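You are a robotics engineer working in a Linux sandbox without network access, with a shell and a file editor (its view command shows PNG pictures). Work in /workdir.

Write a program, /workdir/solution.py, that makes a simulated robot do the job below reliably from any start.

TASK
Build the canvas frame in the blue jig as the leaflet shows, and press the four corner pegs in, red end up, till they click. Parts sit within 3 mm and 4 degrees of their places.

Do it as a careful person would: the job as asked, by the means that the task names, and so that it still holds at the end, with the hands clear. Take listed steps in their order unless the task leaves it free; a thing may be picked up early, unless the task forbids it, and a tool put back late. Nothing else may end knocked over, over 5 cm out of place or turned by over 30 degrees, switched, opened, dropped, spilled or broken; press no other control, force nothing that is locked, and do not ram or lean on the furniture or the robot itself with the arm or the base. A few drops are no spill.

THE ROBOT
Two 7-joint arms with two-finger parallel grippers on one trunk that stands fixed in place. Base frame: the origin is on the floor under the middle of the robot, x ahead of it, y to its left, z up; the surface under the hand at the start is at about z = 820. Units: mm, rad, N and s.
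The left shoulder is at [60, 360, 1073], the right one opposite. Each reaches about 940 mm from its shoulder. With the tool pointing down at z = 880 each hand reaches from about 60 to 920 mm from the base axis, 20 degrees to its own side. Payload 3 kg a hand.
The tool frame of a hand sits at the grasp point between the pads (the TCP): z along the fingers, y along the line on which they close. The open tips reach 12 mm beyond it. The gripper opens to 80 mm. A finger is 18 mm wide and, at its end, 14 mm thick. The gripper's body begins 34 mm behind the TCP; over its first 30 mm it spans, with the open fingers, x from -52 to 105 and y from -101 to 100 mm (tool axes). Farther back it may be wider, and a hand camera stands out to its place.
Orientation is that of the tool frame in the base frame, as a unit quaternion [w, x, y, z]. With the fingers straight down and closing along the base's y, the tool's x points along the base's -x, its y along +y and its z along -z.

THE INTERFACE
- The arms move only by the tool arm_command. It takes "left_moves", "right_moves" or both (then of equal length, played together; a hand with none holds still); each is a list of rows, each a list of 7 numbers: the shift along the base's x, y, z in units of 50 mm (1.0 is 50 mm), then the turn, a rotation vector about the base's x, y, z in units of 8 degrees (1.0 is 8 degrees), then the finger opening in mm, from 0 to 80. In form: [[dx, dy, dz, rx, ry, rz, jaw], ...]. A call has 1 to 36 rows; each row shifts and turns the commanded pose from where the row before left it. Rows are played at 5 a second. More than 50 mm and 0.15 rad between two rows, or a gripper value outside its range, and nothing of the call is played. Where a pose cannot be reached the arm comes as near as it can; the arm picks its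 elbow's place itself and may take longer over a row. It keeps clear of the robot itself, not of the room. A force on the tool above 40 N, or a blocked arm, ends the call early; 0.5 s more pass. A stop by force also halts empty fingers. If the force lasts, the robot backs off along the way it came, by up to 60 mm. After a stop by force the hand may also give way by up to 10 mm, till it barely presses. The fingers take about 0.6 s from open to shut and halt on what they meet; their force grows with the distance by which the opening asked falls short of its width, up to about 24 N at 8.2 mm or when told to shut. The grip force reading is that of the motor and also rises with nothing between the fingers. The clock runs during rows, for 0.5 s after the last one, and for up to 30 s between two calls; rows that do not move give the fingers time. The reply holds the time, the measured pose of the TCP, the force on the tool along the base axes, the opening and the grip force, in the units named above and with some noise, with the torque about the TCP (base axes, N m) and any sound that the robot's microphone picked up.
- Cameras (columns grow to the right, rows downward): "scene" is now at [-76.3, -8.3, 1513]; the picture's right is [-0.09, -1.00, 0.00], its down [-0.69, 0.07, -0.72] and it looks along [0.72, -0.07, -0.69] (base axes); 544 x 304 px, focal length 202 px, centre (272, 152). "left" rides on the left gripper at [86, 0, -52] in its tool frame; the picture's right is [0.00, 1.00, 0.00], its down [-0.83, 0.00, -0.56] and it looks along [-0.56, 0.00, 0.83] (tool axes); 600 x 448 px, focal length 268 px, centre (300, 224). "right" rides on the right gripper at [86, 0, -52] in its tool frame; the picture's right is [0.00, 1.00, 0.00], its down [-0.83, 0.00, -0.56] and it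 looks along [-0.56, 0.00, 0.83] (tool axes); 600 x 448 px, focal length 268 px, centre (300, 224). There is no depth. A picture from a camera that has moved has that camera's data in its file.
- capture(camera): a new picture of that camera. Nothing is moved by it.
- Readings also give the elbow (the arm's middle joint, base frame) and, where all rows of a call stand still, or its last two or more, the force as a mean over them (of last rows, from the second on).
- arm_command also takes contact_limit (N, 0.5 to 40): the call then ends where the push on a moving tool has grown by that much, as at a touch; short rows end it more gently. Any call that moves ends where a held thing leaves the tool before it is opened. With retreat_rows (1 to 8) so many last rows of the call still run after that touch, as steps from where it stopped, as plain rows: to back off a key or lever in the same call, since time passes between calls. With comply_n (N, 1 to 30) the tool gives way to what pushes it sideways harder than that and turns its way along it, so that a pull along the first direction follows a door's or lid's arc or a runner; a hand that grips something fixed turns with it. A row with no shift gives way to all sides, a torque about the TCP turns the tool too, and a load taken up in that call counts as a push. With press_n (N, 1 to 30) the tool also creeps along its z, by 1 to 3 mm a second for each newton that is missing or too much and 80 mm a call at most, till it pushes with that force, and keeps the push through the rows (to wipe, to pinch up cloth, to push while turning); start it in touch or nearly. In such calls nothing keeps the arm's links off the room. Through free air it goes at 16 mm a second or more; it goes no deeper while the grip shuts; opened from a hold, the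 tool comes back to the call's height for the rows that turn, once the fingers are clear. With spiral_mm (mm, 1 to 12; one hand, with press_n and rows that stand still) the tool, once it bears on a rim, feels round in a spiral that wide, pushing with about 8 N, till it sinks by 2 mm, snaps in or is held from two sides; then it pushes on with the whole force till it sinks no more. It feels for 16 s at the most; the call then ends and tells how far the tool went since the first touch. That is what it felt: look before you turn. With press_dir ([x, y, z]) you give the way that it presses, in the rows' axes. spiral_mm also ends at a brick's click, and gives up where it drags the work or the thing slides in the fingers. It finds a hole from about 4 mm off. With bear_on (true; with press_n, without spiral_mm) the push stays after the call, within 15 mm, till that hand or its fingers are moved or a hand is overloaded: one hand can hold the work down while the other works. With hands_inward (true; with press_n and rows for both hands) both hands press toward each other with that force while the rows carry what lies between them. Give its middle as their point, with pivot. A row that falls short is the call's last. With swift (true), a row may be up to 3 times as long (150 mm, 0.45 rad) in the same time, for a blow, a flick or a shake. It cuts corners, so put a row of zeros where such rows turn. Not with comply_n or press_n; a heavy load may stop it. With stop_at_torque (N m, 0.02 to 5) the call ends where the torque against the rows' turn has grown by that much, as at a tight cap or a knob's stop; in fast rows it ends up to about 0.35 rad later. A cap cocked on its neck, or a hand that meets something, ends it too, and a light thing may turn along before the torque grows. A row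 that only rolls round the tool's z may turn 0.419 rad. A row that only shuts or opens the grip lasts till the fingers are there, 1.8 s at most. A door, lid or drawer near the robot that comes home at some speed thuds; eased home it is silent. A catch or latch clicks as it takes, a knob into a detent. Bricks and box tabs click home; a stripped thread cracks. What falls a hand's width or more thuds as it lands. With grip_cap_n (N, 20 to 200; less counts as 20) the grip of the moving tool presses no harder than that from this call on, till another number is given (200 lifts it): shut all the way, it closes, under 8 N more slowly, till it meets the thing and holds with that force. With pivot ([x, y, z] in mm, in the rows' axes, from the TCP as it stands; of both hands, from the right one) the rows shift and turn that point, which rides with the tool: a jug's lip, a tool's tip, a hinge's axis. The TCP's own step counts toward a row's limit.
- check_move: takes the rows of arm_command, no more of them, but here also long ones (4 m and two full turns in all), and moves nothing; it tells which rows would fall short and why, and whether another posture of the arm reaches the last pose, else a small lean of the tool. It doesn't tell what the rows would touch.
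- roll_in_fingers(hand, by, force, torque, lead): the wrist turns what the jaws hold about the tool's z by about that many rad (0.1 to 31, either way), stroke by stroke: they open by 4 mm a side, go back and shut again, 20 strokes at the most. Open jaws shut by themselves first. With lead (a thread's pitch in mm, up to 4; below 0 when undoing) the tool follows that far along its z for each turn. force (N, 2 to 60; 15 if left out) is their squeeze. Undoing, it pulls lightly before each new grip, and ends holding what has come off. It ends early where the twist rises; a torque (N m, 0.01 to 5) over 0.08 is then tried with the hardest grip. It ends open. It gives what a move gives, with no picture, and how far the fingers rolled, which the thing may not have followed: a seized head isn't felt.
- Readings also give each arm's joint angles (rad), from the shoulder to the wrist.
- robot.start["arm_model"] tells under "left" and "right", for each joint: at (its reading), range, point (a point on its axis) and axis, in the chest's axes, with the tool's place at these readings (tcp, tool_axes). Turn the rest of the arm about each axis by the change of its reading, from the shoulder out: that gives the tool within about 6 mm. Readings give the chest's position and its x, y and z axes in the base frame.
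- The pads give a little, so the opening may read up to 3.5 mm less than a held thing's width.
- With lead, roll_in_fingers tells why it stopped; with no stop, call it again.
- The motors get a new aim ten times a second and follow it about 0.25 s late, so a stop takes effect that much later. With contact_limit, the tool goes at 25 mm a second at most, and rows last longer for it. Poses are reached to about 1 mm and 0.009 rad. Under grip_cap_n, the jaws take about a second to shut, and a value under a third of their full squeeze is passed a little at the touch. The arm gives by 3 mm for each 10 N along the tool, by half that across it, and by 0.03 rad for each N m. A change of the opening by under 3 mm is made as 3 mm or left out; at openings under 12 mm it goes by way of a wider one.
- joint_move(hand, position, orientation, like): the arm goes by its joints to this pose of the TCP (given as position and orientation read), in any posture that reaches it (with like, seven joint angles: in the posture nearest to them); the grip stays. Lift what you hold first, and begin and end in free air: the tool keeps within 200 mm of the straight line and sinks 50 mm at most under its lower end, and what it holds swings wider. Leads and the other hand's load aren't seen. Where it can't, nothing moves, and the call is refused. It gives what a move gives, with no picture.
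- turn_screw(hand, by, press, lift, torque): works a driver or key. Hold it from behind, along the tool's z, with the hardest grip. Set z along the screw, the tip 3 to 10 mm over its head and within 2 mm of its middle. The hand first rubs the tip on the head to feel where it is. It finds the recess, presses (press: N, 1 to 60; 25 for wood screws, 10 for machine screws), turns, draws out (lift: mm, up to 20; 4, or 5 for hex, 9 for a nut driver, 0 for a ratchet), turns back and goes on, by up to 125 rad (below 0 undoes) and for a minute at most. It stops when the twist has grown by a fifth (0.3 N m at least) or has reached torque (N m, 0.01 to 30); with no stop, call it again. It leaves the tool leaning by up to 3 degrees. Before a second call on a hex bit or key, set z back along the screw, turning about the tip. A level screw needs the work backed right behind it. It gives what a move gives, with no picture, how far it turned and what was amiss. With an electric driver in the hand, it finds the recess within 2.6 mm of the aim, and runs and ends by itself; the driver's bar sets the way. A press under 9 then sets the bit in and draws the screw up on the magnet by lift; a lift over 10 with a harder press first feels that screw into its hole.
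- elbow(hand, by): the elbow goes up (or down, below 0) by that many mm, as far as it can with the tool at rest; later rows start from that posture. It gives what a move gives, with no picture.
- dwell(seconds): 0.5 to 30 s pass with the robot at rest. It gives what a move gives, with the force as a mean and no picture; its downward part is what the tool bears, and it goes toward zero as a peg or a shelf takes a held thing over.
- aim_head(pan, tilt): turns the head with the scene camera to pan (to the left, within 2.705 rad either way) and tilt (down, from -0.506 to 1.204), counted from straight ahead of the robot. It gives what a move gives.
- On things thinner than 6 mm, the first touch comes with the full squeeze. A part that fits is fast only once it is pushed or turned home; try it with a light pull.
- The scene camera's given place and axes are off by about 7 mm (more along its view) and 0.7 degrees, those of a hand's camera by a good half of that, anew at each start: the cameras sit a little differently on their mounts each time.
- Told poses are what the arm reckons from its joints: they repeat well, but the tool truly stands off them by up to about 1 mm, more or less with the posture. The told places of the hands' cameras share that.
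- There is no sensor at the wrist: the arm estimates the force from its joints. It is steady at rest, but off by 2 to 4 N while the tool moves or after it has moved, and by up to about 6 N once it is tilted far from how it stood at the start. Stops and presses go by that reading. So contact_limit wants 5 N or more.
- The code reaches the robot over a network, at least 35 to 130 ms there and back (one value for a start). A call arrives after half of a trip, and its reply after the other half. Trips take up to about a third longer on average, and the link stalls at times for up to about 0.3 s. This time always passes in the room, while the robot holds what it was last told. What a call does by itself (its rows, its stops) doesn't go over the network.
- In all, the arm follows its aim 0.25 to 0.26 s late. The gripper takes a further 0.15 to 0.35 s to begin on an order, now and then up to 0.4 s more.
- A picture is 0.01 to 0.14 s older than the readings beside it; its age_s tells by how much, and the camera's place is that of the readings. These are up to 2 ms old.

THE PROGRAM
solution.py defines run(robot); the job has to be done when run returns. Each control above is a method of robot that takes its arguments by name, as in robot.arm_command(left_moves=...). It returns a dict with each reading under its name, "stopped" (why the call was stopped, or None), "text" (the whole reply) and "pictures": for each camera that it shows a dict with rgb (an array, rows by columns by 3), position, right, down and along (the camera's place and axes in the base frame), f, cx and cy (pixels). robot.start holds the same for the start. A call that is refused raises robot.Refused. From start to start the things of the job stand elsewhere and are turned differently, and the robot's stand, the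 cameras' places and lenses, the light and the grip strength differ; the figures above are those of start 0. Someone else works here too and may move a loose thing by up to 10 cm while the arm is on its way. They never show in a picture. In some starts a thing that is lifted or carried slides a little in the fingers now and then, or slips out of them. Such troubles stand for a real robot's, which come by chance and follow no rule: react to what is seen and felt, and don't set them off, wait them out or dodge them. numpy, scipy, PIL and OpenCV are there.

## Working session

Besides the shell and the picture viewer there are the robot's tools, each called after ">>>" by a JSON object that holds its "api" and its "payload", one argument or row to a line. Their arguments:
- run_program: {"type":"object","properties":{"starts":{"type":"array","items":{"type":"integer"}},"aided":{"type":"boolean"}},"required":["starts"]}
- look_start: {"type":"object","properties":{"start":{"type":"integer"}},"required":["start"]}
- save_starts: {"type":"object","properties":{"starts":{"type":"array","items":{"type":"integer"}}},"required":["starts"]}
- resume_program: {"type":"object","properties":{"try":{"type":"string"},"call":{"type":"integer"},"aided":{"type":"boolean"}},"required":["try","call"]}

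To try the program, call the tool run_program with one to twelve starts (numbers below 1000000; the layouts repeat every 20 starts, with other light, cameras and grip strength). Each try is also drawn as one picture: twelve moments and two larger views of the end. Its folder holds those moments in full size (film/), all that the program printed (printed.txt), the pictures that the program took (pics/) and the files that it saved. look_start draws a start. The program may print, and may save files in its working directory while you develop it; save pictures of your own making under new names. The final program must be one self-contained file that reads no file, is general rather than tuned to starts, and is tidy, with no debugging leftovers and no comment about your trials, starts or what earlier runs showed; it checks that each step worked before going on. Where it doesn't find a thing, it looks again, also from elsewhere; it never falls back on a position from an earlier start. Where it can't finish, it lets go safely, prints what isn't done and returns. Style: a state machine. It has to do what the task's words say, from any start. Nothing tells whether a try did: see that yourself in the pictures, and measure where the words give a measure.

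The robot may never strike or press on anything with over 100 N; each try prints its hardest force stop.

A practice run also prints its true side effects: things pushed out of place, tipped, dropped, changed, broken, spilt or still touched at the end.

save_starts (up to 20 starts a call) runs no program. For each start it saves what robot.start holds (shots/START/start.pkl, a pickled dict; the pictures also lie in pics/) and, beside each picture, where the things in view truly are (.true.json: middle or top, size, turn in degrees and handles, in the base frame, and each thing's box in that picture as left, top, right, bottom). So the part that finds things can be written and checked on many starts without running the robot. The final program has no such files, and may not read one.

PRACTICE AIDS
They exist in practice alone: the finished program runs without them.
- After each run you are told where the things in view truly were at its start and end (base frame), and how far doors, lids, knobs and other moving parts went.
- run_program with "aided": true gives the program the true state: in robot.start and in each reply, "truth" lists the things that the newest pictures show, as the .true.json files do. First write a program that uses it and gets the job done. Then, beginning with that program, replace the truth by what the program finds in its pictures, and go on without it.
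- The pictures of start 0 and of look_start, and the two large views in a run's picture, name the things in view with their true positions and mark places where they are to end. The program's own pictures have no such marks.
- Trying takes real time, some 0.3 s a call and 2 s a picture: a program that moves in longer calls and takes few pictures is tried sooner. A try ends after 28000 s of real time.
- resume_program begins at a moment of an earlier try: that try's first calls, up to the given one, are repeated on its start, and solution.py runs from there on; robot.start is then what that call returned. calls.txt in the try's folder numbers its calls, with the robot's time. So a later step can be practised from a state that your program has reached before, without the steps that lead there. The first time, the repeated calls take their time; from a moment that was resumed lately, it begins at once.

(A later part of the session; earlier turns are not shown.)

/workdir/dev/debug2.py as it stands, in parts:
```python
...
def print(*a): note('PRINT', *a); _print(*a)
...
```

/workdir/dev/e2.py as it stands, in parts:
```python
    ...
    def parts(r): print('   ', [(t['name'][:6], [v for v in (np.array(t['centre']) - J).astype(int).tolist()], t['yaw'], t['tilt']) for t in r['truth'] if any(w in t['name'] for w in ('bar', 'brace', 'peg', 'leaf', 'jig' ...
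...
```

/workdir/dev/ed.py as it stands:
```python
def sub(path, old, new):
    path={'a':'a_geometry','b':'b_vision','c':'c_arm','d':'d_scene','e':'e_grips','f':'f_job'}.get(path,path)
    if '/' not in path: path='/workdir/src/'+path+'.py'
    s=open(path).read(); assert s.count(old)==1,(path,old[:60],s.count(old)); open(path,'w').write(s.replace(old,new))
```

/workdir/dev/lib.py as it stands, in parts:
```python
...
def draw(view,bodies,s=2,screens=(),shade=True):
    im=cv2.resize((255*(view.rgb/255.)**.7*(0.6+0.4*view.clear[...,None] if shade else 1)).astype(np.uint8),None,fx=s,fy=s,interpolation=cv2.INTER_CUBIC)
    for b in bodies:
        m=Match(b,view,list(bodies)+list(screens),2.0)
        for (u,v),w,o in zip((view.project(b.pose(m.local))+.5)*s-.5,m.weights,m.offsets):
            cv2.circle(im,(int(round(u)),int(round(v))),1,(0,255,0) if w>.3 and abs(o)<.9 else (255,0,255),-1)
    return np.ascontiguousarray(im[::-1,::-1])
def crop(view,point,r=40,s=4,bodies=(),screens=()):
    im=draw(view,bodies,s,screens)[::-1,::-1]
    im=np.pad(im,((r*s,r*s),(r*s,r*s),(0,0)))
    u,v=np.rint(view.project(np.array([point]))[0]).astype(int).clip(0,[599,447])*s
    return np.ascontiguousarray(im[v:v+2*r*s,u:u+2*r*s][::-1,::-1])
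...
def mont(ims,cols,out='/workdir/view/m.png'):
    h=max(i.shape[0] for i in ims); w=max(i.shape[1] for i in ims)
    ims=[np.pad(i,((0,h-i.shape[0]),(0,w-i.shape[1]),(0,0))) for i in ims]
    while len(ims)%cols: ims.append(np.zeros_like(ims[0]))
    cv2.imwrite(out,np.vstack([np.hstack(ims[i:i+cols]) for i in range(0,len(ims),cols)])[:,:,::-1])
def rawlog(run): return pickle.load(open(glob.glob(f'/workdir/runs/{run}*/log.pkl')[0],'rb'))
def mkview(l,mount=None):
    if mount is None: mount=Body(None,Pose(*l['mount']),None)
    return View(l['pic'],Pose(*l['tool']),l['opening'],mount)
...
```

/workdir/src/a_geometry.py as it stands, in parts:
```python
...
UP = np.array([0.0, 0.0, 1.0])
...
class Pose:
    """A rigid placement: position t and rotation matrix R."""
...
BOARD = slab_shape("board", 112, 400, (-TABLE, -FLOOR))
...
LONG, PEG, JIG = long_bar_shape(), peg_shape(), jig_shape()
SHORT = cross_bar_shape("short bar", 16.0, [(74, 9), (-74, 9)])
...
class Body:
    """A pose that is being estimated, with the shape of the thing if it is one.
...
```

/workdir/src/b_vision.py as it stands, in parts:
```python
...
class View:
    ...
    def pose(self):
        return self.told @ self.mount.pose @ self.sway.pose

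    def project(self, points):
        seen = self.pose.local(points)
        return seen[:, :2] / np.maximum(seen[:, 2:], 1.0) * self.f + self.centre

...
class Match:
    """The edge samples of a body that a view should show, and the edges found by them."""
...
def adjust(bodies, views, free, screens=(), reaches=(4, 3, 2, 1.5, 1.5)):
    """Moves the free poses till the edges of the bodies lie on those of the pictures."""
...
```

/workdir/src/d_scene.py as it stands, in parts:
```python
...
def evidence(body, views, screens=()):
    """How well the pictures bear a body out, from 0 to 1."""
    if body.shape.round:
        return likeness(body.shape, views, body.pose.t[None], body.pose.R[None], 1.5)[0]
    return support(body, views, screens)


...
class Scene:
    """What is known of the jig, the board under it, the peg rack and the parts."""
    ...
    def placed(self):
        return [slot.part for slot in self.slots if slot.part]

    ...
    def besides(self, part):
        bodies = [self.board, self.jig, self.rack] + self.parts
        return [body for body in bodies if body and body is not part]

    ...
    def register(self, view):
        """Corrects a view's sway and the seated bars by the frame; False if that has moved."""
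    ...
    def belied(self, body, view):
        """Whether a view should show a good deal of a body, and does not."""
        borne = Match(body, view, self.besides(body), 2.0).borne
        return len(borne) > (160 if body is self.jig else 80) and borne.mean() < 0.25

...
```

View /workdir/view/m.png

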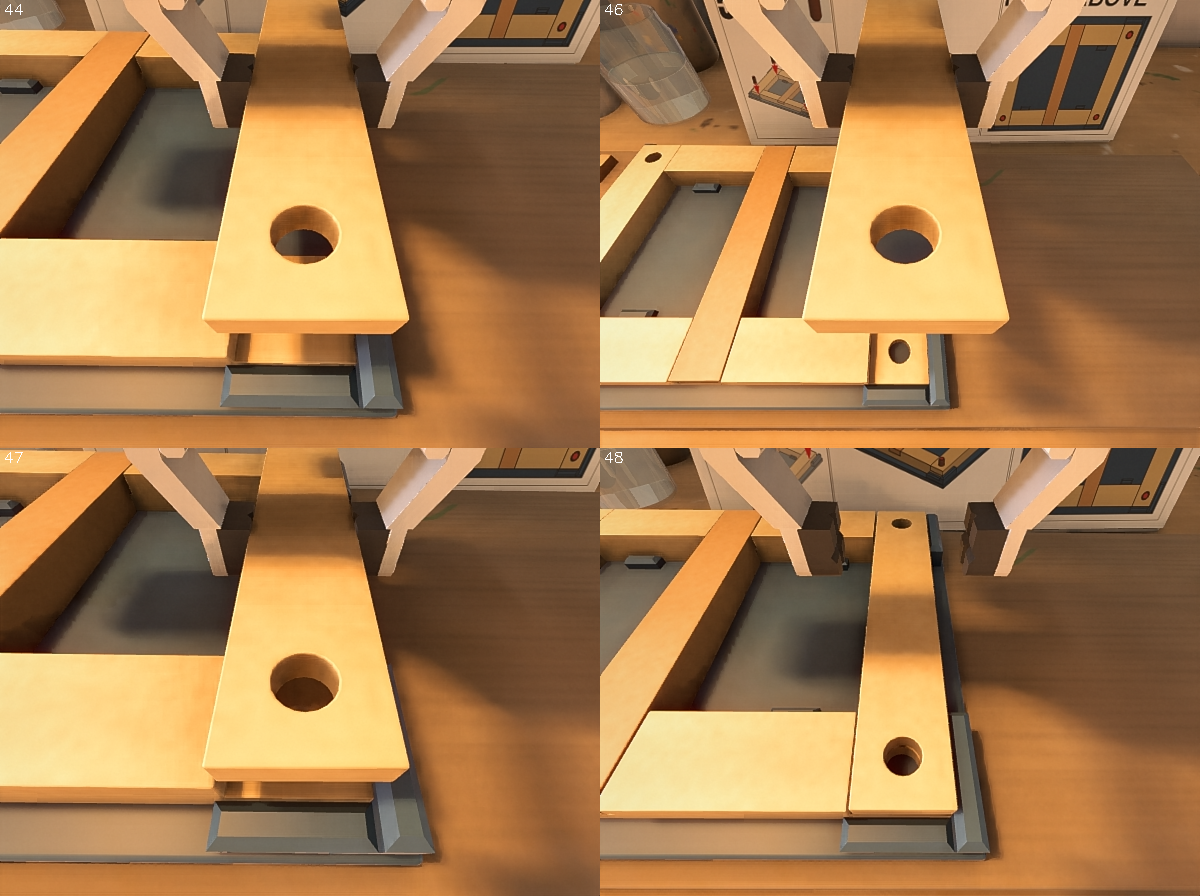

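```bash
cd /workdir/dev; cat > k1.py <<'E'
from lib import *
for run,i,jt in (('029_start41',44,(570.9,-49.8,850.9)),('029_start43',45,(571,-99.9,850.5))):
    L=rawlog(run); l=L[i]; v=mkview(l)
    sc=Scene(); sc.jig=Body(JIG,Pose(np.array(jt))); sc.board=Body(BOARD,sc.jig.pose)
    for s in sc.slots[:4]:
        s.part=Body(s.shape,sc.jig.pose@s.pose); sc.parts.append(s.part)
    held=Body(SHORT,Pose(sc.jig.pose((0.5,-104.4,36.5)))); sc.parts.append(held)
    print(run,sc.register(v), v.sway.pose.t)
    for b in [sc.jig]+sc.placed():
        m=Match(b,v,sc.besides(b),2.0); print(b.shape.name,len(m.borne),m.borne.mean() if len(m.borne) else 0)
    if i==44: ims=[]
    ims.append(draw(v,[sc.jig]+sc.placed(),screens=[held]))
mont(ims[:1],1)
E
python3 k1.py; sed -n 1,283p ../src/b_vision.py
```

```text
029_start41 False [-0.36  0.63 -0.05]
jig 171 0.7621165752111848
long bar 84 0.8538591106636934
long bar 93 0.24548419898111665
cross brace 130 0.7784779812500764
short bar 0 0
029_start43 True [0.36 0.15 0.32]
jig 216 0.6887387576998336
long bar 104 0.7264797974371293
long bar 114 0.8134169275400065
cross brace 145 0.7328248282353068
short bar 15 0.5108294342432319


# ------------------------------------------------------------------ seeing

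MOUNT_DOUBT = (5.0, 5.0, 5.0, 0.6, 0.6, 0.6)
ARM_DOUBT = (0.4, 0.4, 0.4, 0.08, 0.08, 0.08)


class View:
    """A picture from a hand camera, and where it was taken.

    The camera stands at its told place, corrected by the hand's mount and by
    a sway of this one picture. Both are estimated along with the things.
    """

    def __init__(self, picture, tool, opening, mount):
        self.rgb = picture["rgb"].astype(np.float32)
        self.smooth = cv2.GaussianBlur(self.rgb, (0, 0), 0.7)
        red, green, blue = cv2.split(cv2.GaussianBlur(self.rgb, (0, 0), 1.0) + 5)
        self.redness = np.log(red / green)
        pinkness = self.redness - 0.5 * np.log(green / blue)
        self.redness += 0.4 * ramp(red, 215, 245) * ramp(pinkness, 0.3, 0.45)   # overexposed red
        brightest = cv2.dilate(red * (self.redness > 0.95), np.ones((41, 41)))
        self.scarlet = ramp(self.redness, 0.8, 1.1) * ramp(red / (brightest + 1), 0.4, 0.6)
        self.f = picture["f"]
        self.centre = np.array([picture["cx"] - 0.5, picture["cy"] - 0.5])
        axes = np.array([picture["right"], picture["down"], picture["along"]]).T
        self.told = Pose(tool.t, Rotation.from_matrix(axes).as_matrix())
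        self.tool, self.opening, self.mount = tool, opening, mount
        self.sway = Body(None, Pose(), ARM_DOUBT)
        self.fields = {}
        self.clear = self.clear_pixels()

    @property
    def pose(self):
        return self.told @ self.mount.pose @ self.sway.pose

    def project(self, points):
        seen = self.pose.local(points)
        return seen[:, :2] / np.maximum(seen[:, 2:], 1.0) * self.f + self.centre

    def clear_pixels(self):
        """Which pixels show something other than the hand itself."""
        clear = np.zeros(self.rgb.shape[:2], np.uint8)
        clear[4:-4, 4:-4] = 1
        w, margin = self.opening / 2, 1.0 if self.mount.doubt is None else 5.0
        pad = [(w, 12), (w + 14, 12), (w + 16, -8), (w, -9)]
        stem = [(w + 6, -8), (w + 16, -6), (w + 28, -32), (w + 8, -32)]
        pieces = [[(x, s * y, z) for x in (-9, 9) for y, z in piece]
                  for s in (1, -1) for piece in (pad, stem)]
        pieces.append([(x, y, -34) for x in (-20, 20) for y in (-100, 100)])
        for piece in pieces:
            swollen = (np.array(piece)[:, None] + margin * grid(*[(-1, 1)] * 3)).reshape(-1, 3)
            corners = self.project(self.tool(swollen)).astype(np.int32)
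            cv2.fillConvexPoly(clear, cv2.convexHull(corners), 0)
        return clear.astype(bool)

    def without(self, bodies):
        """This view with the edges of known bodies blanked out."""
        blank = np.zeros(self.clear.shape, np.uint8)
        for body in bodies:
            points = body.pose(Match(body, self, bodies, 1.0).local)
            radii = (5.0 if body.shape.round else 2.0) * self.f / self.pose.local(points)[:, 2]
            for (u, v), radius in zip(np.rint(self.project(points)), radii):
                cv2.circle(blank, (int(u), int(v)), round(radius + 0.5), 1, -1)
        view = copy(self)
        view.clear, view.fields = self.clear & (blank == 0), {}
        return view

    def red_spots(self, count):
        """The directions in which the picture has its most striking red spots."""
        rise = cv2.GaussianBlur(self.redness, (0, 0), 3) - cv2.GaussianBlur(self.redness, (0, 0), 9)
        peaks = (rise == cv2.dilate(rise, np.ones((9, 9)))) & (self.redness > 0.5) & self.clear
        pixels = np.argwhere(peaks)[np.argsort(-rise[peaks])[:count], ::-1]
        return np.c_[(pixels - self.centre) / self.f, np.ones(len(pixels))] @ self.pose.R.T

    def shows(self, points):
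        rows, columns = self.clear.shape
        u, v = np.rint(self.project(points)).T
        clear = self.clear[v.clip(0, rows - 1).astype(int), u.clip(0, columns - 1).astype(int)]
        return clear & (self.pose.local(points)[:, 2] > 25)

    def field(self, tint, blur):
        """Arrows across the picture's edges toward the tint, spread by blur pixels."""
        if (tint, None) not in self.fields:
            level = np.log(cv2.GaussianBlur(self.rgb, (0, 0), 1.0) + 12) @ np.float32(tint)
            dx, dy = (cv2.Sobel(level, cv2.CV_32F, *d) / 8 for d in ((1, 0), (0, 1)))
            size = np.hypot(dx, dy) + 1e-6
            thin = cv2.Canny(np.int16(dx * 8000), np.int16(dy * 8000), 80, 120, L2gradient=True)
            sharp = ramp(size - cv2.GaussianBlur(size, (0, 0), 3), 0.003, 0.015)
            weight = (thin > 0) * self.clear * sharp / size
            self.fields[tint, None] = np.float32(np.dstack([dx * weight, dy * weight]))
        if (tint, blur) not in self.fields:
            arrows = cv2.GaussianBlur(self.fields[tint, None], (0, 0), blur) * (2.5 * blur)
            arrows /= np.maximum(np.linalg.norm(arrows, axis=2, keepdims=True), 1)
            self.fields[tint, blur] = np.dstack([arrows, self.clear.astype(np.float32)])
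        return self.fields[tint, blur]

    def nearest_edges(self, pixels, normals, reach):
        """How far along each normal the best edge within reach lies, and its contrast."""
        steps = np.arange(-reach - 1, reach + 1.01, 0.25)
        track = pixels[:, None] + normals[:, None] * steps[:, None]
        beside = (normals[:, ::-1] * (1, -1))[:, None]
        colours = sum(cv2.remap(self.smooth, np.float32(track + k * beside), None, cv2.INTER_CUBIC)
                      for k in (-1, 0, 1)) / 3
        contrast = np.linalg.norm(colours[:, 4:] - colours[:, :-4], axis=2)
        contrast /= np.sqrt(colours.mean(axis=(1, 2)) + 10)[:, None]
        offsets = steps[3:-3]
        before, here, after = contrast[:, :-2], contrast[:, 1:-1], contrast[:, 2:]
        merit = ((here >= before) & (here > after)) * here * np.exp(-(offsets / reach) ** 2)
        best = np.arange(len(merit)), merit.argmax(1)
        a, b, c = before[best], here[best], after[best]
        between = 0.125 * (a - c) / np.minimum(a - 2 * b + c, -1e-6)
        return offsets[best[1]] + between.clip(-0.25, 0.25), b * (merit[best] > 0)


def facing(positions, rotations, eye):
    """Rotations turned about their z so that their x points toward the eye."""
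    z = rotations[..., 2]
    y = unit(np.cross(z, eye - positions))
    return np.stack([np.cross(y, z), y, z], -1)


class Match:
    """The edge samples of a body that a view should show, and the edges found by them."""

    def __init__(self, body, view, others, reach):
        self.body, self.view = body, view
        eye, pose = view.pose.t, body.pose
        if body.shape.round:
            pose = Pose(pose.t, facing(pose.t, pose.R, eye))
        points, ways = pose(body.shape.edges[:, :3]), body.shape.edges[:, 3:] @ pose.R.T
        keep = np.flatnonzero(view.shows(points))
        for screen in [Body(body.shape, pose)] + [b for b in others if b is not body]:
            keep = keep[~screen.hides(points[keep], eye)]
        points, self.kept = points[keep], keep
        self.local = body.pose.local(points)
        pixels = view.project(points)
        self.normals = unit(view.project(points + 0.1 * ways[keep]) - pixels)[:, ::-1] * (1, -1)
        self.offsets, contrast = (view.nearest_edges(pixels, self.normals, reach)
                                  if len(keep) else np.zeros((2, 0)))
        self.found = pixels + self.normals * self.offsets[:, None]
        self.weights = ramp(contrast, 0.25, 1.25)
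        self.borne = self.weights * np.exp(-(self.offsets / 0.9) ** 2)

    def equations(self):
        """The misses in pixels, and each unknown's effect on them."""
        camera, points = self.view.pose, self.body.pose(self.local)
        seen = camera.local(points)
        misses = ((self.view.project(points) - self.found) * self.normals).sum(1)
        inward = -(self.normals * seen[:, :2]).sum(1) / seen[:, 2]
        pull = np.c_[self.normals, inward] * (self.view.f / seen[:, 2:]) @ camera.R.T

        def effect(pose):
            moment = np.radians(np.cross(points - pose.t, pull))
            return np.hstack([pull @ pose.R, moment @ pose.R])

        of_camera = -effect(camera)
        return misses, [(self.body, effect(self.body.pose)),
                        (self.view.mount, of_camera), (self.view.sway, of_camera)]


def adjust(bodies, views, free, screens=(), reaches=(4, 3, 2, 1.5, 1.5)):
    """Moves the free poses till the edges of the bodies lie on those of the pictures."""
    slot = {id(body): slice(6 * k, 6 * k + 6) for k, body in enumerate(free)}
    firmness = np.concatenate([body.doubt for body in free]) ** -2.0
    others = list(bodies) + list(screens)
    for reach in reaches:
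        matches = [Match(body, view, others, reach) for body in bodies for view in views]
        for _ in range(3):
            normal = np.diag(firmness)
            slope = firmness * np.concatenate([b.prior.twist_to(b.pose) for b in free])
            for match in matches:
                misses, effects = match.equations()
                weights = match.weights / (1 + (misses / (0.3 * reach)) ** 2)
                effects = [(slot[id(b)], e) for b, e in effects if id(b) in slot]
                for rows, a in effects:
                    slope[rows] += a.T @ (weights * misses)
                    for columns, b in effects:
                        normal[rows, columns] += a.T @ (weights[:, None] * b)
            step = -np.linalg.solve(normal, slope)
            for body in free:
                body.pose = body.pose.nudged(step[slot[id(body)]])


def support(body, views, screens=()):
    """The share of the visible edges that the pictures bear out; both kinds must do well."""
    matches = [Match(body, view, screens, 2.0) for view in views]
    borne = np.concatenate([m.borne for m in matches])
    kept = np.concatenate([m.kept for m in matches])
    shares = [borne[kind[kept]].sum() / max(kind[kept].sum(), 0.08 * kind.sum())
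              for kind in (body.shape.main, ~body.shape.main)]
    return np.sqrt(shares[0] * shares[1])


def in_camera(view, t, R, points):
    """The x, y and z of points in a view's axes, one row for each of many poses."""
    t, R = np.float32(view.pose.local(t)), np.float32(view.pose.R.T @ R)
    return [R[:, k] @ np.float32(points).T + t[:, k:k + 1] for k in range(3)]


def sample(view, image, x, y, z):
    """An image's values where points in the view's axes appear."""
    scale = np.float32(view.f) / np.maximum(z, 1)
    cx, cy = np.float32(view.centre)
    return cv2.remap(image, x * scale + cx, y * scale + cy, cv2.INTER_LINEAR)


def outline_votes(shape, view, t, R, blur):
    """How much of an outline lies on edges of its tint, and how much of it is in view."""
    outline = shape.outline if R[0, 2, 2] > 0.4 else shape.flank
    x, y, z = in_camera(view, t, R, outline[:, :3])
    dx, dy, dz = in_camera(view, np.tile(view.pose.t, (len(t), 1)), R, outline[:, 3:])
    dx, dy = dx * z - x * dz, dy * z - y * dz
    arrows = sample(view, view.field(shape.tint, blur), x, y, z)
    across = (arrows[..., 0] * dy - arrows[..., 1] * dx) / (np.hypot(dx, dy) + 1e-6)
    return (across * arrows[..., 2]).mean(1), arrows[..., 2].mean(1)


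def peg_votes(view, t, R, blur):
    """The same for a peg: it is redder than what lies round it, and only its top is bright red.

    The lower part of an upright peg doesn't count, as it may stand in a hole.
    """
    rim = np.array([(0, 6 * s, z, 0, s, 0) for s in (1, -1) for z in (-8, -3, 2, 6, 10)]
                   + [(-4 * s, y, 14 * s, -0.7 * s, 0, 0.7 * s) for s in (1, -1) for y in (-2, 2)])
    margin = (0.5 + 0.4 * blur) * rim[:, 3:]
    face = [(0, -2.5, 14), (0, 0, 14), (0, 2.5, 14), (6, 0, 6), (6, 0, 2)]
    upright = R[:, 2:, 2] > 0.9
    R = facing(t, R, view.pose.t)
    frontal = (R[..., 2] * unit(view.pose.t - t)).sum(1)
    R = R * np.where(frontal[:, None] > 0, (1, 1, 1), (1, -1, -1))[:, None]
    image = np.dstack([view.redness, np.float32(view.clear), view.scarlet])
    inner, outer, end = (sample(view, image, *in_camera(view, t, R, points))
                         for points in (rim[:, :3] - margin, rim[:, :3] + margin, face))
    shown = inner[..., 1] * outer[..., 1] * ~(upright & (rim[:, 2] < 0))
    contrast = np.tanh((inner - outer)[..., 0] / 0.12) * ramp(inner[..., 0], 0.42, 0.56)
    top, flank = end[:, :3, 2].mean(1), end[:, 3:, 2].mean(1)
    weight = 0.8 * np.clip(2.5 * frontal, -1, 1) * end[:, :3, 1].mean(1)
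    stray = flank + 2 * outer[..., 2].mean(1)
    votes = (contrast * shown).mean(1) + weight * top - stray
    return votes, shown.mean(1) + np.maximum(weight, 0)


def likeness(shape, views, positions, rotations, blur):
    """For many poses at once, how well the pictures agree with the shape, from 0 to 1."""
    votes = np.zeros((2, len(positions)))
    for view, start in product(views, range(0, len(positions), 4000)):
        chunk = slice(start, start + 4000)
        t, R = positions[chunk], rotations[chunk]
        votes[:, chunk] += (peg_votes(view, t, R, blur) if shape.round
                            else outline_votes(shape, view, t, R, blur))
    return votes[0] / (votes[1] + 0.15 * len(views))


def offspring(pose, twists):
    """The positions and rotations of a pose under many twists."""
    turns = Rotation.from_rotvec(twists[:, 3:], degrees=True).as_matrix()
    return pose(twists[:, :3]), pose.R @ turns


def search(shape, views, seeds, scatter, count=4, blur=4.0):
    """The likeliest distinct poses of a shape, grown from seeds (positions, rotations).

    scatter is how far, along and about its own axes, a seed may lie from the truth.
    """
    positions, rotations = seeds
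    merit = likeness(shape, views, positions, rotations, blur)
    ends = rotations @ (shape.half * np.eye(3)[shape.half.argmax()])
    dice, found = np.random.default_rng(0), []
    while len(found) < count and (merit > 0.02).any():
        k = merit.argmax()
        pose = Pose(positions[k], rotations[k])
        apart = np.minimum(*(np.linalg.norm(ends + s * ends[k], axis=1) for s in (1, -1)))
        merit[np.linalg.norm(positions - pose.t, axis=1) + apart < 0.12 * shape.half.max() + 4] = 0
        for size in (1.0, 0.8, 0.6, 0.45, 0.3, 0.2):
            twists = dice.normal(size=(250, 6)) * scatter * size
            twists[0] = 0
            t, R = offspring(pose, twists)
            k = likeness(shape, views, t, R, max(1.0, round(blur * size))).argmax()
            pose = Pose(t[k], R[k])
        found.append(pose)
    return found
```

View /workdir/view/m.png

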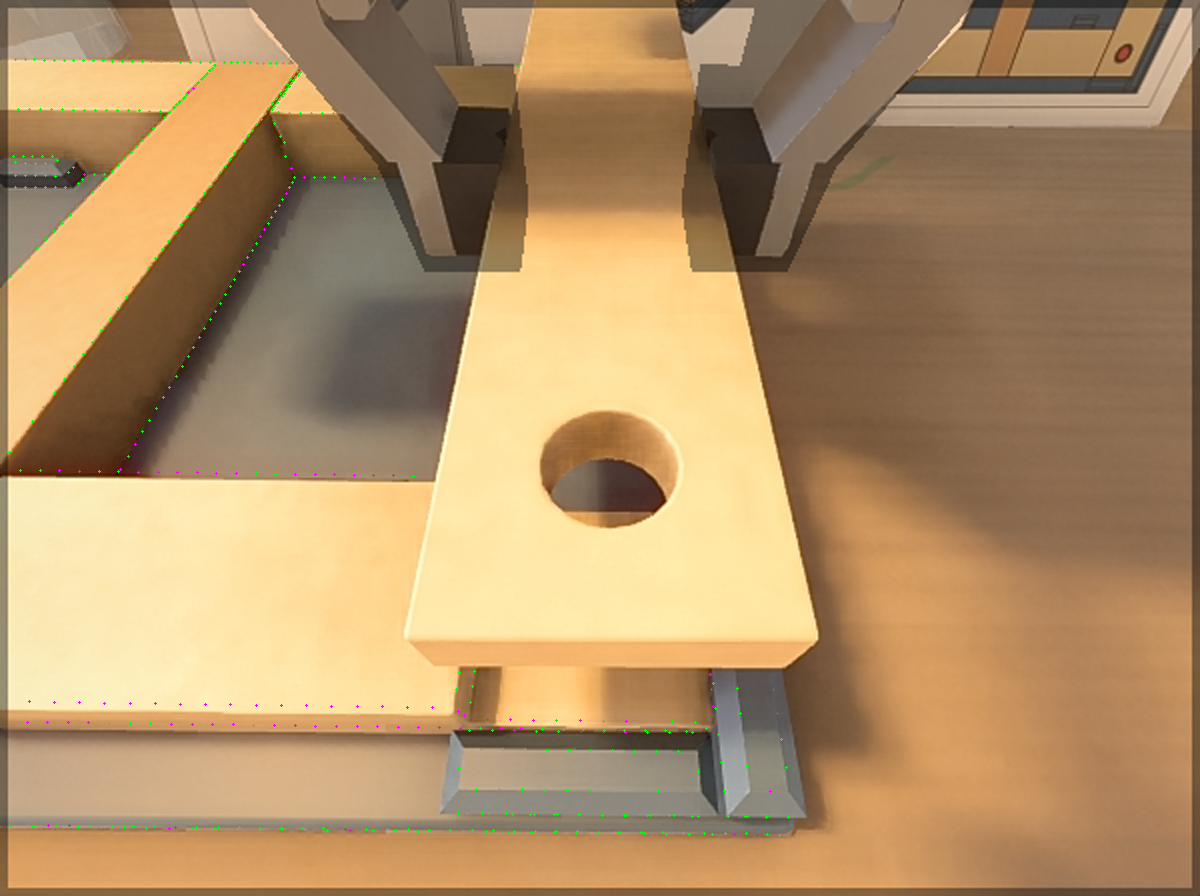

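```bash
cd /workdir/dev; cp -r ../src ../src_v4; cat > e1.py <<'E'
from ed import sub
sub('d', '''        adjust([self.jig] + bars, [view], [view.sway] + bars, others, reaches=(3, 2, 1.5))
        return not any(self.belied(body, view) for body in [self.jig] + bars)
''', '''        for reaches in ((3, 2, 1.5), (6, 4, 3, 2, 1.5)):
            adjust([self.jig] + bars, [view], [view.sway] + bars, others, reaches)
            if not any(self.belied(body, view) for body in [self.jig] + bars):
                return True
        return False
''')
E
python3 e1.py; python3 k1.py; grep -c REFIND ../runs/02[2-9]*/out.txt | grep -v ':0'
```

```text
029_start41 True [-0.32  0.75 -0.14]
jig 176 0.7642592182804109
long bar 84 0.8578082928197297
long bar 80 0.8551584013789931
cross brace 130 0.7864944386863443
short bar 0 0
029_start43 True [0.36 0.15 0.32]
jig 216 0.6887387576998336
long bar 104 0.7264797974371293
long bar 114 0.8134169275400065
cross brace 145 0.7328248282353068
short bar 15 0.5108294342432319
../runs/029_start41/out.txt:1
../runs/029_start43/out.txt:1
```

View /workdir/view/m.png

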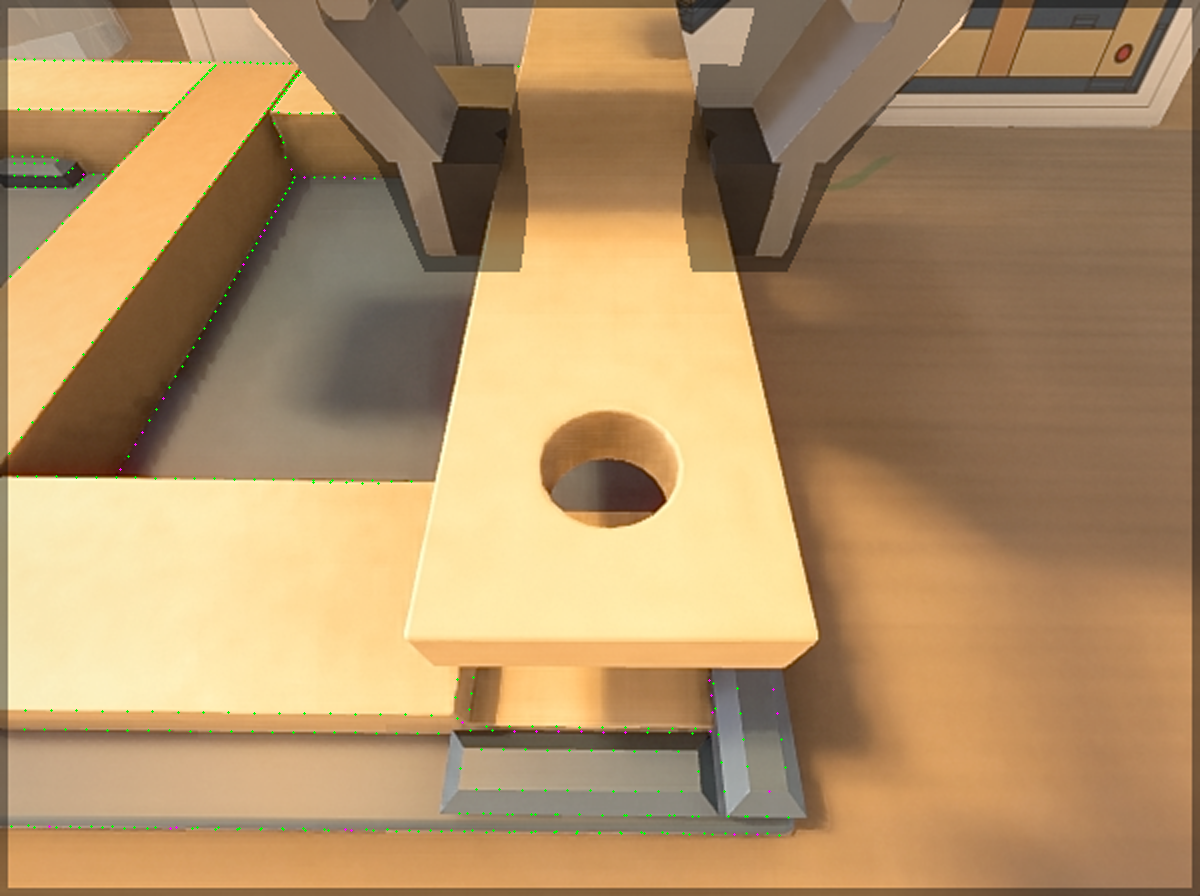

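```bash
cd /workdir; for s in 41 43; do echo == $s; grep -E "calib|follow True (long|cross|short) \[ *-?[0-9.]+ +-?(0|1|10[0-9])\.[0-9]* " runs/029_start$s/out.txt | cut -c1-150; done; sed -n '/^\[41[0-9]\]/,$p' runs/029_start41/out.txt | cut -c1-150; diff <(cat src_v3/d_scene.py) src_v4/d_scene.py | head -60
```

```text
== 41
[20]   calib True [570.5 -49.3 849.9] 0.24 [0.72, 0.77, 0.78, 0.78, 0.78]
[50]   calib True [570.7 -49.8 850.4] 0.1 [0.68, 0.76, 0.7, 0.78, 0.77]
[146]   follow True cross [0.3 0.8 9.1] y0.5 t0.4 m0.87 | cr[ 0  0 11]y0t0
[174]   follow True short [ -0.2 104.2   8.8] y0.6 t0.2 m0.92 | sh[  0 104  11]y0t0
[211]   follow True short [  -0.4 -104.2    9. ] y0.1 t0.2 m0.95 | sh[   0 -104   10]y0t0
== 43
[21]   calib True [571.  -99.9 850.3] -0.06 [0.68, 0.65, 0.76, 0.77, 0.71]
[53]   calib True [ 571.2 -100.   850.6] -0.12 [0.71, 0.76, 0.71, 0.78, 0.72]
[155]   follow True cross [-0.6 -0.5 11.3] y-0.3 t1.1 m0.85 | cr[ 0  0 10]y0t0
[185]   follow True short [  0.3 104.9   9.7] y-0.0 t0.1 m0.82 | sh[  0 104  10]y0t0
[234]   follow True short [  -1.2 -104.8   10. ] y-0.1 t0.3 m0.86 | sh[  -1 -105   10]y0t0
[414]   follow True peg [-73.8 103.8  13.8] y-0.0 t0.0 m0.82 | pe[-74 103  15]y-90t2
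[414]   gauged CHOOSE True [-0.2  0.2  0. ] | pe[-74 103  15]y-90t2
[414] INSPECT  l #268 pic89
[416]   follow True peg [ -74.1 -105.1   12.9] y-0.0 t0.0 m0.86 | pe[ -74 -105   15]y-90t1
[416]   follow False peg [-73.8 103.8  13.8] y-0.0 t0.0 m0.27 | pe[-74 103  15]y-90t2
[418]   follow True peg [  73.9 -103.6   14.1] y-0.0 t0.0 m0.80 | pe[  74 -104   15]y-90t1
[418]   follow True peg [ 74.5 104.6  13.7] y-0.0 t0.0 m0.89 | pe[ 74 104  15]y-90t0
[418]   END lo[-74   0  10]y-90t0 sh[  0 104  10]y0t0 lo[74  0 10]y-90t0 sh[   0 -104   10]y0t0 cr[ 0  0 10]y0t0 pe[-74 103  15]y-90t2 pe[ 74 104  15]
[418] GAUGE near left peg l #272 pic91
[423]   follow True peg [-73.5 103.5  13.8] y-0.0 t0.0 m0.84 | pe[-74 103  15]y-90t2
[423]   gauged PRESS False [-0.3  0.4  0. ] | pe[-74 103  15]y-90t2
[423] PRESS near left peg l #276 pic93
[438]   pressed True peg [-73.8 103.9  15.3] y-0.3 t0.0 | pe[-74 103  15]y-90t1
[438] GAUGE near left peg l #286 pic93
[444]   follow True peg [-73.9 103.5  13.8] y-0.0 t0.0 m0.82 | pe[-74 103  15]y-90t1
[444]   gauged CHOOSE True [0.1 0.4 0. ] | pe[-74 103  15]y-90t1
[444] FINISH  l #291 pic95
[450] PRINT The frame is built and pegged.
[450] WALL 02:10:30 947 cpu 30 {'capture': 120, 'arm_command': 796}
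66c66
<     """Likely poses with the same long edges as the best fits of a bar: slid along or rolled over."""
---
>     """Likely poses with the same long edges as a bar's best fits: slid along or rolled over."""
73c73,74
<         poses += sorted(trials, key=lambda pose: -support(Body(bar.shape, pose), views, screens))[:4]
---
>         trials.sort(key=lambda pose: -support(Body(bar.shape, pose), views, screens))
>         poses += trials[:4]
84,85c85,86
<         self.done = False
<         self.tries = self.regrips = 0
---
>         self.done = self.pressed = False
>         self.tries = self.regrips = self.nudges = 0
94,98c95,100
<         self.slots = [Slot("far long bar", LONG, 74, 0, 90), Slot("near long bar", LONG, -74, 0, 90),
<                       Slot("cross brace", BRACE, 0, 0),
<                       Slot("left short bar", SHORT, 0, 104), Slot("right short bar", SHORT, 0, -104),
<                       Slot("far right peg", PEG, 74, -104), Slot("near right peg", PEG, -74, -104),
<                       Slot("far left peg", PEG, 74, 104), Slot("near left peg", PEG, -74, 104)]
---
>         self.slots = [   # in the leaflet's order
>             Slot("far long bar", LONG, 74, 0, 90), Slot("near long bar", LONG, -74, 0, 90),
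>             Slot("cross brace", BRACE, 0, 0),
>             Slot("left short bar", SHORT, 0, 104), Slot("right short bar", SHORT, 0, -104),
>             Slot("far right peg", PEG, 74, -104), Slot("near right peg", PEG, -74, -104),
>             Slot("far left peg", PEG, 74, 104), Slot("near left peg", PEG, -74, 104)]
122c124
<                 slot.part, slot.done = None, False
---
>                 slot.part, slot.done, slot.pressed = None, False, False
133c135
<         best = SURE
---
>         best, heights = SURE, surface + np.array([20, 40])
135c137
<             seeds = level_seeds(view.tool.t, (240, 400), 8, surface + np.array([20, 40]), span(44, 4))
---
>             seeds = level_seeds(view.tool.t, (240, 400), 8, heights, span(44, 4))
213c215,216
<         doubt = (np.reshape(doubt, (2, 3)) @ np.abs(part.pose.R)).ravel() * (1 + lying * np.repeat((0, 1), 3))
---
>         shift, spin = np.reshape(doubt, (2, 3)) @ np.abs(part.pose.R)
>         doubt = np.r_[shift, 2 * spin if lying else spin]
216c219
<         for flip in (0, 180)[:1 + lying]:
---
>         for flip in (0, 180) if lying else (0,):
237c240,241
<         if body.shape.round and any(np.linalg.norm(p.pose.t - body.pose.t) < 10 for p in self.parts):
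---
>         crowded = any(np.linalg.norm(part.pose.t - body.pose.t) < 10 for part in self.parts)
>         if body.shape.round and crowded:
254c258,263
<         rests = [-FLOOR] if not thorough else [-FLOOR, 4, 18] if tilt else [-FLOOR, 0, 6, 12, 19]
---
>         if not thorough:
>             rests, scatter = [-FLOOR], (3, 3, 1, 0, 0, 2)
>         elif tilt:
```

```bash
cd /workdir/dev; cat > k2.py <<'E'
from lib import *
L=rawlog('029_start41'); v=mkview(L[89]); p=np.array([570.9-74,-49.8+103.8,850.9+14+14])
b=Body(PEG,Pose(p-14*UP))
print(evidence(b,[v]))
u,w=np.rint(v.project(p[None])[0]).astype(int)
print(v.rgb[w-6:w+7:3,u-6:u+7:3]); print(v.redness[w-12:w+13:3,u-12:u+13:3]); print(v.scarlet[w-12:w+13:3,u-12:u+13:3])
mont([np.ascontiguousarray(L[89]['pic']['rgb'][::-1,::-1]),crop(v,p,40,5,[b])],2)
E
python3 k2.py
```

```text
0.25797334307001213
[[[139.  58.  23.]
  [184. 101.  67.]
  [213. 131. 108.]
  [210. 132. 110.]
  [200. 123.  97.]]

 [[205. 121.  96.]
  [205. 129. 111.]
  [210. 134. 112.]
  [204. 127. 108.]
  [205. 135. 113.]]

 [[211. 132. 111.]
  [204. 131. 108.]
  [206. 130. 109.]
  [209. 132. 112.]
  [191. 130. 107.]]

 [[199. 121.  97.]
  [205. 129. 107.]
  [205. 127. 107.]
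  [197. 127. 105.]
  [214. 193. 160.]]

 [[201. 122.  94.]
  [201. 132. 106.]
  [196. 150. 117.]
  [216. 208. 164.]
  [209. 214. 174.]]]
[[ 0.85  0.84  0.8   0.79  0.69  0.29  0.06 -0.01 -0.02]
 [ 0.81  0.78  0.76  0.8   0.74  0.65  0.34  0.03 -0.02]
 [ 0.8   0.8   0.76  0.6   0.51  0.48  0.45  0.1  -0.03]
 [ 0.8   0.81  0.54  0.46  0.44  0.45  0.39  0.08 -0.03]
 [ 0.83  0.68  0.46  0.45  0.45  0.44  0.31  0.02 -0.02]
 [ 0.76  0.63  0.47  0.46  0.45  0.36  0.11 -0.03  0.01]
 [ 0.22  0.5   0.44  0.36  0.24  0.07 -0.01 -0.02  0.06]
 [ 0.01  0.05  0.08  0.06  0.01 -0.02 -0.03  0.01  0.12]
 [-0.01  0.    0.   -0.01 -0.03 -0.03 -0.03  0.04  0.15]]
[[0.16 0.14 0.   0.   0.   0.   0.   0.   0.  ]
 [0.03 0.   0.   0.   0.   0.   0.   0.   0.  ]
 [0.   0.   0.   0.   0.   0.   0.   0.   0.  ]
 [0.   0.02 0.   0.   0.   0.   0.   0.   0.  ]
 [0.09 0.   0.   0.   0.   0.   0.   0.   0.  ]
 [0.   0.   0.   0.   0.   0.   0.   0.   0.  ]
 [0.   0.   0.   0.   0.   0.   0.   0.   0.  ]
 [0.   0.   0.   0.   0.   0.   0.   0.   0.  ]
 [0.   0.   0.   0.   0.   0.   0.   0.   0.  ]]
```

View /workdir/view/m.png

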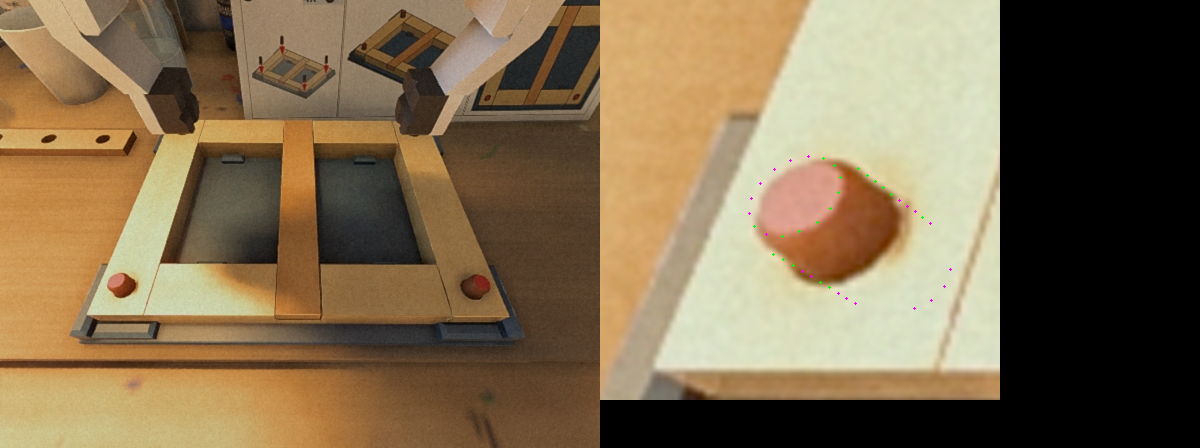

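```bash
cd /workdir; cat src/e_grips.py; sed -n 1,30p src/a_geometry.py
```

```text
# ------------------------------------------------------------------- plans

MAX_LEAN = 8.0      # how far the hand leans along with a tilted part
BACK_LIMIT = 140.0  # the hand stays this near the board's middle line: things stand behind it
LANE = -10.0        # on this line along the board the hand is free to turn
ASKEW = 30.0        # how far a cross bar is turned on its way
RIGHTING = 50.0     # the angle between the fingers and a peg that is being stood up


class Grip:
    """A way to take a part: the tool's pose in the part's axes, and the jaws' opening.

    rest is how the part has to lie to be taken so. Only a part that is taken
    upright goes straight into the frame.
    """

    def __init__(self, hold, width, gap, cost, rest=UPRIGHT):
        self.hold, self.width, self.cost, self.rest = hold, width, cost, rest
        self.opening = min(80.0, width + 2 * gap)
        self.release = min(80.0, width + 10)
        self.final = rest is UPRIGHT

    def tool_at(self, pose):
        """The tool's pose on a part, leaning with it no farther than is safe."""
        tool, up = pose @ self.hold, pose.R @ self.rest[2]
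        excess = max(angle_between(up, UP) - MAX_LEAN, 0.0)
        return Pose(tool.t, turn(*unit(np.cross(up, UP)) * excess) @ tool.R)


def peg_grips():
    """Upright pegs may be taken with the fingers slanting outward, to reach farther."""
    grips = [Grip(Pose((11, 0, 6), turn(y=RIGHTING) @ turn(z=180) @ DOWN), 12.0, 6, 0, LYING)]
    styles = [(13, 0, 0), (8, 0, 0), (13, 15, 0), (13, 0, 5.5), (13, 0, -5.5)]
    for yaw, gap, (depth, slant, aside) in product(range(0, 360, 30), (6, 3), styles):
        hold = Pose((0, 0, 14 + TIP - depth), turn(z=yaw) @ turn(y=-slant) @ DOWN)
        cost = 19 - depth - gap + slant + 3 * abs(aside)
        grips.append(Grip(hold @ Pose((aside, 0, 0)), 12.0, gap, cost))
    for yaw, aside, gap in product((0, 90, 180, 270), (0, 6, -6), (6, 3)):
        hold = Pose((8, 0, 0), turn(y=90) @ turn(z=yaw) @ DOWN) @ Pose((aside, 0, 0))
        grips.append(Grip(hold, 28.0 if yaw % 180 else 12.0, gap, 30 + abs(aside) - gap, LYING))
    return grips


def bar_grips(shape):
    """Bars are taken across, a little toward the camera so that it sees their end.

    A long one is better taken by one of its two blocks, end to end.
    """
    grips = []
    for rest, x, yaw, gap, depth in product((UPRIGHT, ON_SIDE, UPSIDE_DOWN), span(75, 15), (0, 180),
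                                            (9, 5, 2.5), (14, 6)):
        _, half_width, top = np.abs(rest) @ shape.half
        hold = Pose(R=rest.T) @ Pose((x, 0, top + TIP - depth), turn(z=yaw) @ DOWN)
        cost = abs(x - (20 if yaw else -20)) / 5 + 22 - gap - depth + 10 * (shape is LONG)
        grips.append(Grip(hold, 2 * half_width, gap, cost, rest))
    if shape is LONG:
        grips += [Grip(Pose((x, 0, 14), turn(z=yaw) @ DOWN), 73.7, 4, 0)
                  for x, yaw in product((-50.45, 50.45), (-90, 90))]
    return grips


def is_free(scene, tool, opening, ignored=None):
    """Whether the hand keeps clear of everything in this pose."""
    points = tool(hand_points(opening))
    return (scene.board.pose.local(points)[:, 0].max() < BACK_LIMIT
            and scene.gaps(points, ignored).min() > 1.5)


def has_room(scene, part, pose, tool, opening):
    """Whether the open hand fits round a part in that pose."""
    return (Body(part.shape, pose).distance(tool(hand_points(opening))).min() > 0.5
            and is_free(scene, tool, opening, part))


def on_board(scene, points, overhang=0.0):
    return (np.abs(scene.board.pose.local(points))[..., :2] < BOARD.half[:2] + overhang).all()


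def route(scene, arm, start, end):
    """Tool poses to pass through. Long ways and wide turns go along the lane."""
    way, board = end.t - start.t, scene.board.pose
    if np.linalg.norm(way[:2]) < 100 and start.angle_to(end) < 25:
        return [start, end]
    entries = []
    for pose, sign in ((start, 1), (end, -1)):
        back = max(board.local(pose.t)[0] - LANE, 0.0)
        along = sign * np.clip(way @ board.R[:, 1] / 3, -back, back)
        entries.append(pose.shifted(board.R @ (-back, along, 0)))
    return [start] + [arm.blend(*entries, share) for share in (0, 0.5, 1)] + [end]


def askew(scene, arm, way, bar):
    """The way with the hand turned between its ends, if there is room for that.

    A bar that slips out askew lands across the edges below, and can't roll off them.
    """
    turned = [Pose(pose.t, turn(z=-ASKEW * arm.outward) @ pose.R) for pose in way]
    room = all(arm.can_take(p) and is_free(scene, p.shifted(50 * UP), 40, bar) for p in turned)
    return [way[0], *turned, way[-1]] if room else way


def placing(scene, shape, pose, grip):
    """Of the poses that look like this one, that which leaves the hand least turned."""
    straight = scene.board.pose.R @ DOWN
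    return max(same_looking(shape, pose), key=lambda p: np.trace(straight.T @ p.R @ grip.hold.R))


def can_place(scene, arm, part, pose, grip):
    """Whether the arm can bring the part to a pose, or to just above it, and let go there."""
    pose = placing(scene, part.shape, pose, grip).shifted(2.5 * UP)
    tool = pose @ grip.hold
    return arm.can_take(tool) and has_room(scene, part, pose, tool, grip.release)


def choose_grip(scene, arms, part, goal, barred=()):
    """The best arm and grip for a part, or None.

    Best are those that also suit its goal; the first arm has a slight preference.
    """
    straight, options = Pose(R=scene.board.pose.R @ DOWN), []
    for grip in peg_grips() if part.shape.round else bar_grips(part.shape):
        tool = grip.tool_at(part.pose)
        failed = any(np.abs(tool.twist_to(pose)).max() < 4 for pose in barred)
        if failed or part.pose.R[2] @ grip.rest[2] < 0.65:
            continue
        for arm in filter(lambda arm: arm.can_take(tool), arms):
            stretch = max(arm.stretch(tool.t), arm.stretch(goal.t) * grip.final)
            effort = straight.angle_to(tool) / 10 + stretch / 50 + 3 * (arm is not arms[0])
            options.append((grip.cost + effort, arm, grip, tool))
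    makeshift = None
    for _, arm, grip, tool in sorted(options, key=lambda option: option[0]):
        suits = grip.final and can_place(scene, arm, part, goal, grip)
        if (suits or not makeshift) and has_room(scene, part, part.pose, tool, grip.opening):
            if suits:
                return arm, grip
            makeshift = arm, grip
    return makeshift


def resting_place(scene, arms, arm, part, grip, goal):
    """A place to put a part down, from which it gets a step nearer to its goal; or None.

    A peg is stood on the near long bar or else laid, ready to be stood up, on
    the board. A bar that is not upright is put where it can be toppled.
    """
    board, shape = scene.board.pose, part.shape
    if shape.round:
        places = [scene.jig.pose @ Pose((-74, y, 32)) for y in (-50, 0, 50)]
        places += [board @ Pose((-55, side * y, 6 - FLOOR), LYING)
                   for side, y in product((1, -1), (260, 300))]
    else:
        z = np.abs(grip.rest[2]) @ shape.half - FLOOR
        places = [board @ Pose((x, side * y, z), turn(z=yaw) @ grip.rest) for x, y, side, yaw
                  in product(span(75, 25), range(170, 380, 15), (1, -1), range(0, 360, 90))]
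    places.sort(key=lambda place: np.linalg.norm(part.pose.twist_to(place)) + 10 * place.tilt)
    others = [body for body in scene.besides(part) if body is not scene.board]
    for place in places:
        points = place(shape.cloud)
        clear = on_board(scene, points, -5) and min(b.distance(points).min() for b in others) > 22
        onward = any(max(a.stretch(place.t), a.stretch(goal.t)) < REACH - 5 for a in arms)
        if (shape.round or clear and onward) and can_place(scene, arm, part, place, grip):
            if shape.round or place.tilt < 45 or choose_topple(scene, arms, part, place):
                return place
    return None


class Shove:
    """The shut fingers touch a thing's top in a tool pose, and go through shifts from there."""

    def __init__(self, thing, arm, tool, *shifts):
        self.thing, self.arm, self.tool = thing, arm, tool
        self.shifts = [shift - 1.5 * UP for shift in (np.zeros(3), *shifts)]

    def feasible(self, scene):
        return all(self.arm.can_take(tool) and is_free(scene, tool, 0, self.thing)
                   for tool in map(self.tool.shifted, self.shifts))


def choose_topple(scene, arms, bar, pose):
    """A shove that tips a bar in this pose a quarter turn toward upright; or None.

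    The fingers bear on its leading edge, and draw that forward and down.
    """
    if bar.shape.round or pose.tilt < 45 or np.abs(pose.R[2]).max() < 0.98:
        return None
    others, shoves = [body for body in scene.besides(bar) if body is not scene.board], []
    for way in [-pose.R[:, 2]] if pose.tilt < 135 else [pose.R[:, 1], -pose.R[:, 1]]:
        way = unit(way * (1, 1, 0))
        swept = np.vstack([pose(bar.shape.cloud) + length * way for length in (-8, 10, 28)])
        if not on_board(scene, swept, 5) or min(body.distance(swept).min() for body in others) < 3:
            continue
        ahead, top = np.abs([way, UP] @ pose.R) @ bar.shape.half
        place = pose.t + (ahead + 8) * way + (top + TIP) * UP
        for arm, y in product(arms, (way, -way)):
            tool = Pose(place, np.c_[np.cross(UP, y), y, -UP])
            shoves.append(Shove(bar, arm, tool, 9 * way, 12 * way - 9 * UP, 22 * way - 4 * UP))
    shoves.sort(key=lambda s: abs(s.arm.heading(s.tool)) + s.arm.stretch(pose.t) / 5)
    return next((shove for shove in shoves if shove.feasible(scene)), None)


def choose_drag(scene, arms, part, goal):
    """A shove that drags the part or a neighbour aside, so that the part can be gripped; or None.

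    A peg rolls, so the fingers go twice as far as it should.
    """
    near = [thing for thing in scene.loose() if thing.distance(part.points()).min() < 25
            and not (thing.shape.round and thing.pose.tilt < 60)]
    angles = (90, 270, 180, 0, 135, 225, 45, 315)
    for length, thing, angle in product((8, 14, 22, 35), near, angles):
        shift = scene.board.pose.R @ turn(z=angle) @ (length, 0, 0)
        start, points = thing.pose, thing.points()
        path = np.vstack([points + shift * share for share in (0.3, 0.6, 1.0)])
        if not on_board(scene, start.t + shift, -15) or any(
                body.distance(path).min() < min(body.distance(points).min() - 1, 3)
                for body in scene.besides(thing)):
            continue
        thing.pose = start.shifted(shift)
        helps = choose_grip(scene, arms, part, goal)
        thing.pose = start
        top = points[np.linalg.norm((points - start.t)[:, :2], axis=1) < 18, 2].max()
        lead = shift / 2 * thing.shape.round
        offsets = grid((0, 6, -6), (0, 10, -10), (0,))
        offsets = sorted(offsets, key=lambda offset: np.linalg.norm(offset + lead))
        for arm, offset in product(arms, offsets) if helps else ():
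            tool = Pose(start.t + offset, scene.board.pose.R @ DOWN).at_height(top + TIP)
            shove = Shove(thing, arm, tool, shift * (1 + thing.shape.round))
            if shove.feasible(scene):
                return shove
    return None
"""Builds the canvas frame in its jig and presses the four corner pegs home.

The hand cameras find each thing by fitting a model of its edges to their
pictures. A state machine then takes the parts in the leaflet's order, checks
every step by sight and by touch, and goes back a step where one has failed.
Lengths are in mm, forces in N, and angles in degrees unless they are called rad.
"""
from copy import copy
from enum import Enum, auto
from itertools import product

import cv2
import numpy as np
from scipy.spatial.transform import Rotation

UP = np.array([0.0, 0.0, 1.0])


# ---------------------------------------------------------------- geometry

def unit(vectors):
    return vectors / np.maximum(np.linalg.norm(vectors, axis=-1, keepdims=True), 1e-9)


def turn(x=0.0, y=0.0, z=0.0):
    """The rotation matrix of a rotation vector."""
    return Rotation.from_rotvec([x, y, z], degrees=True).as_matrix()


def rotation_vector(matrix):
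```

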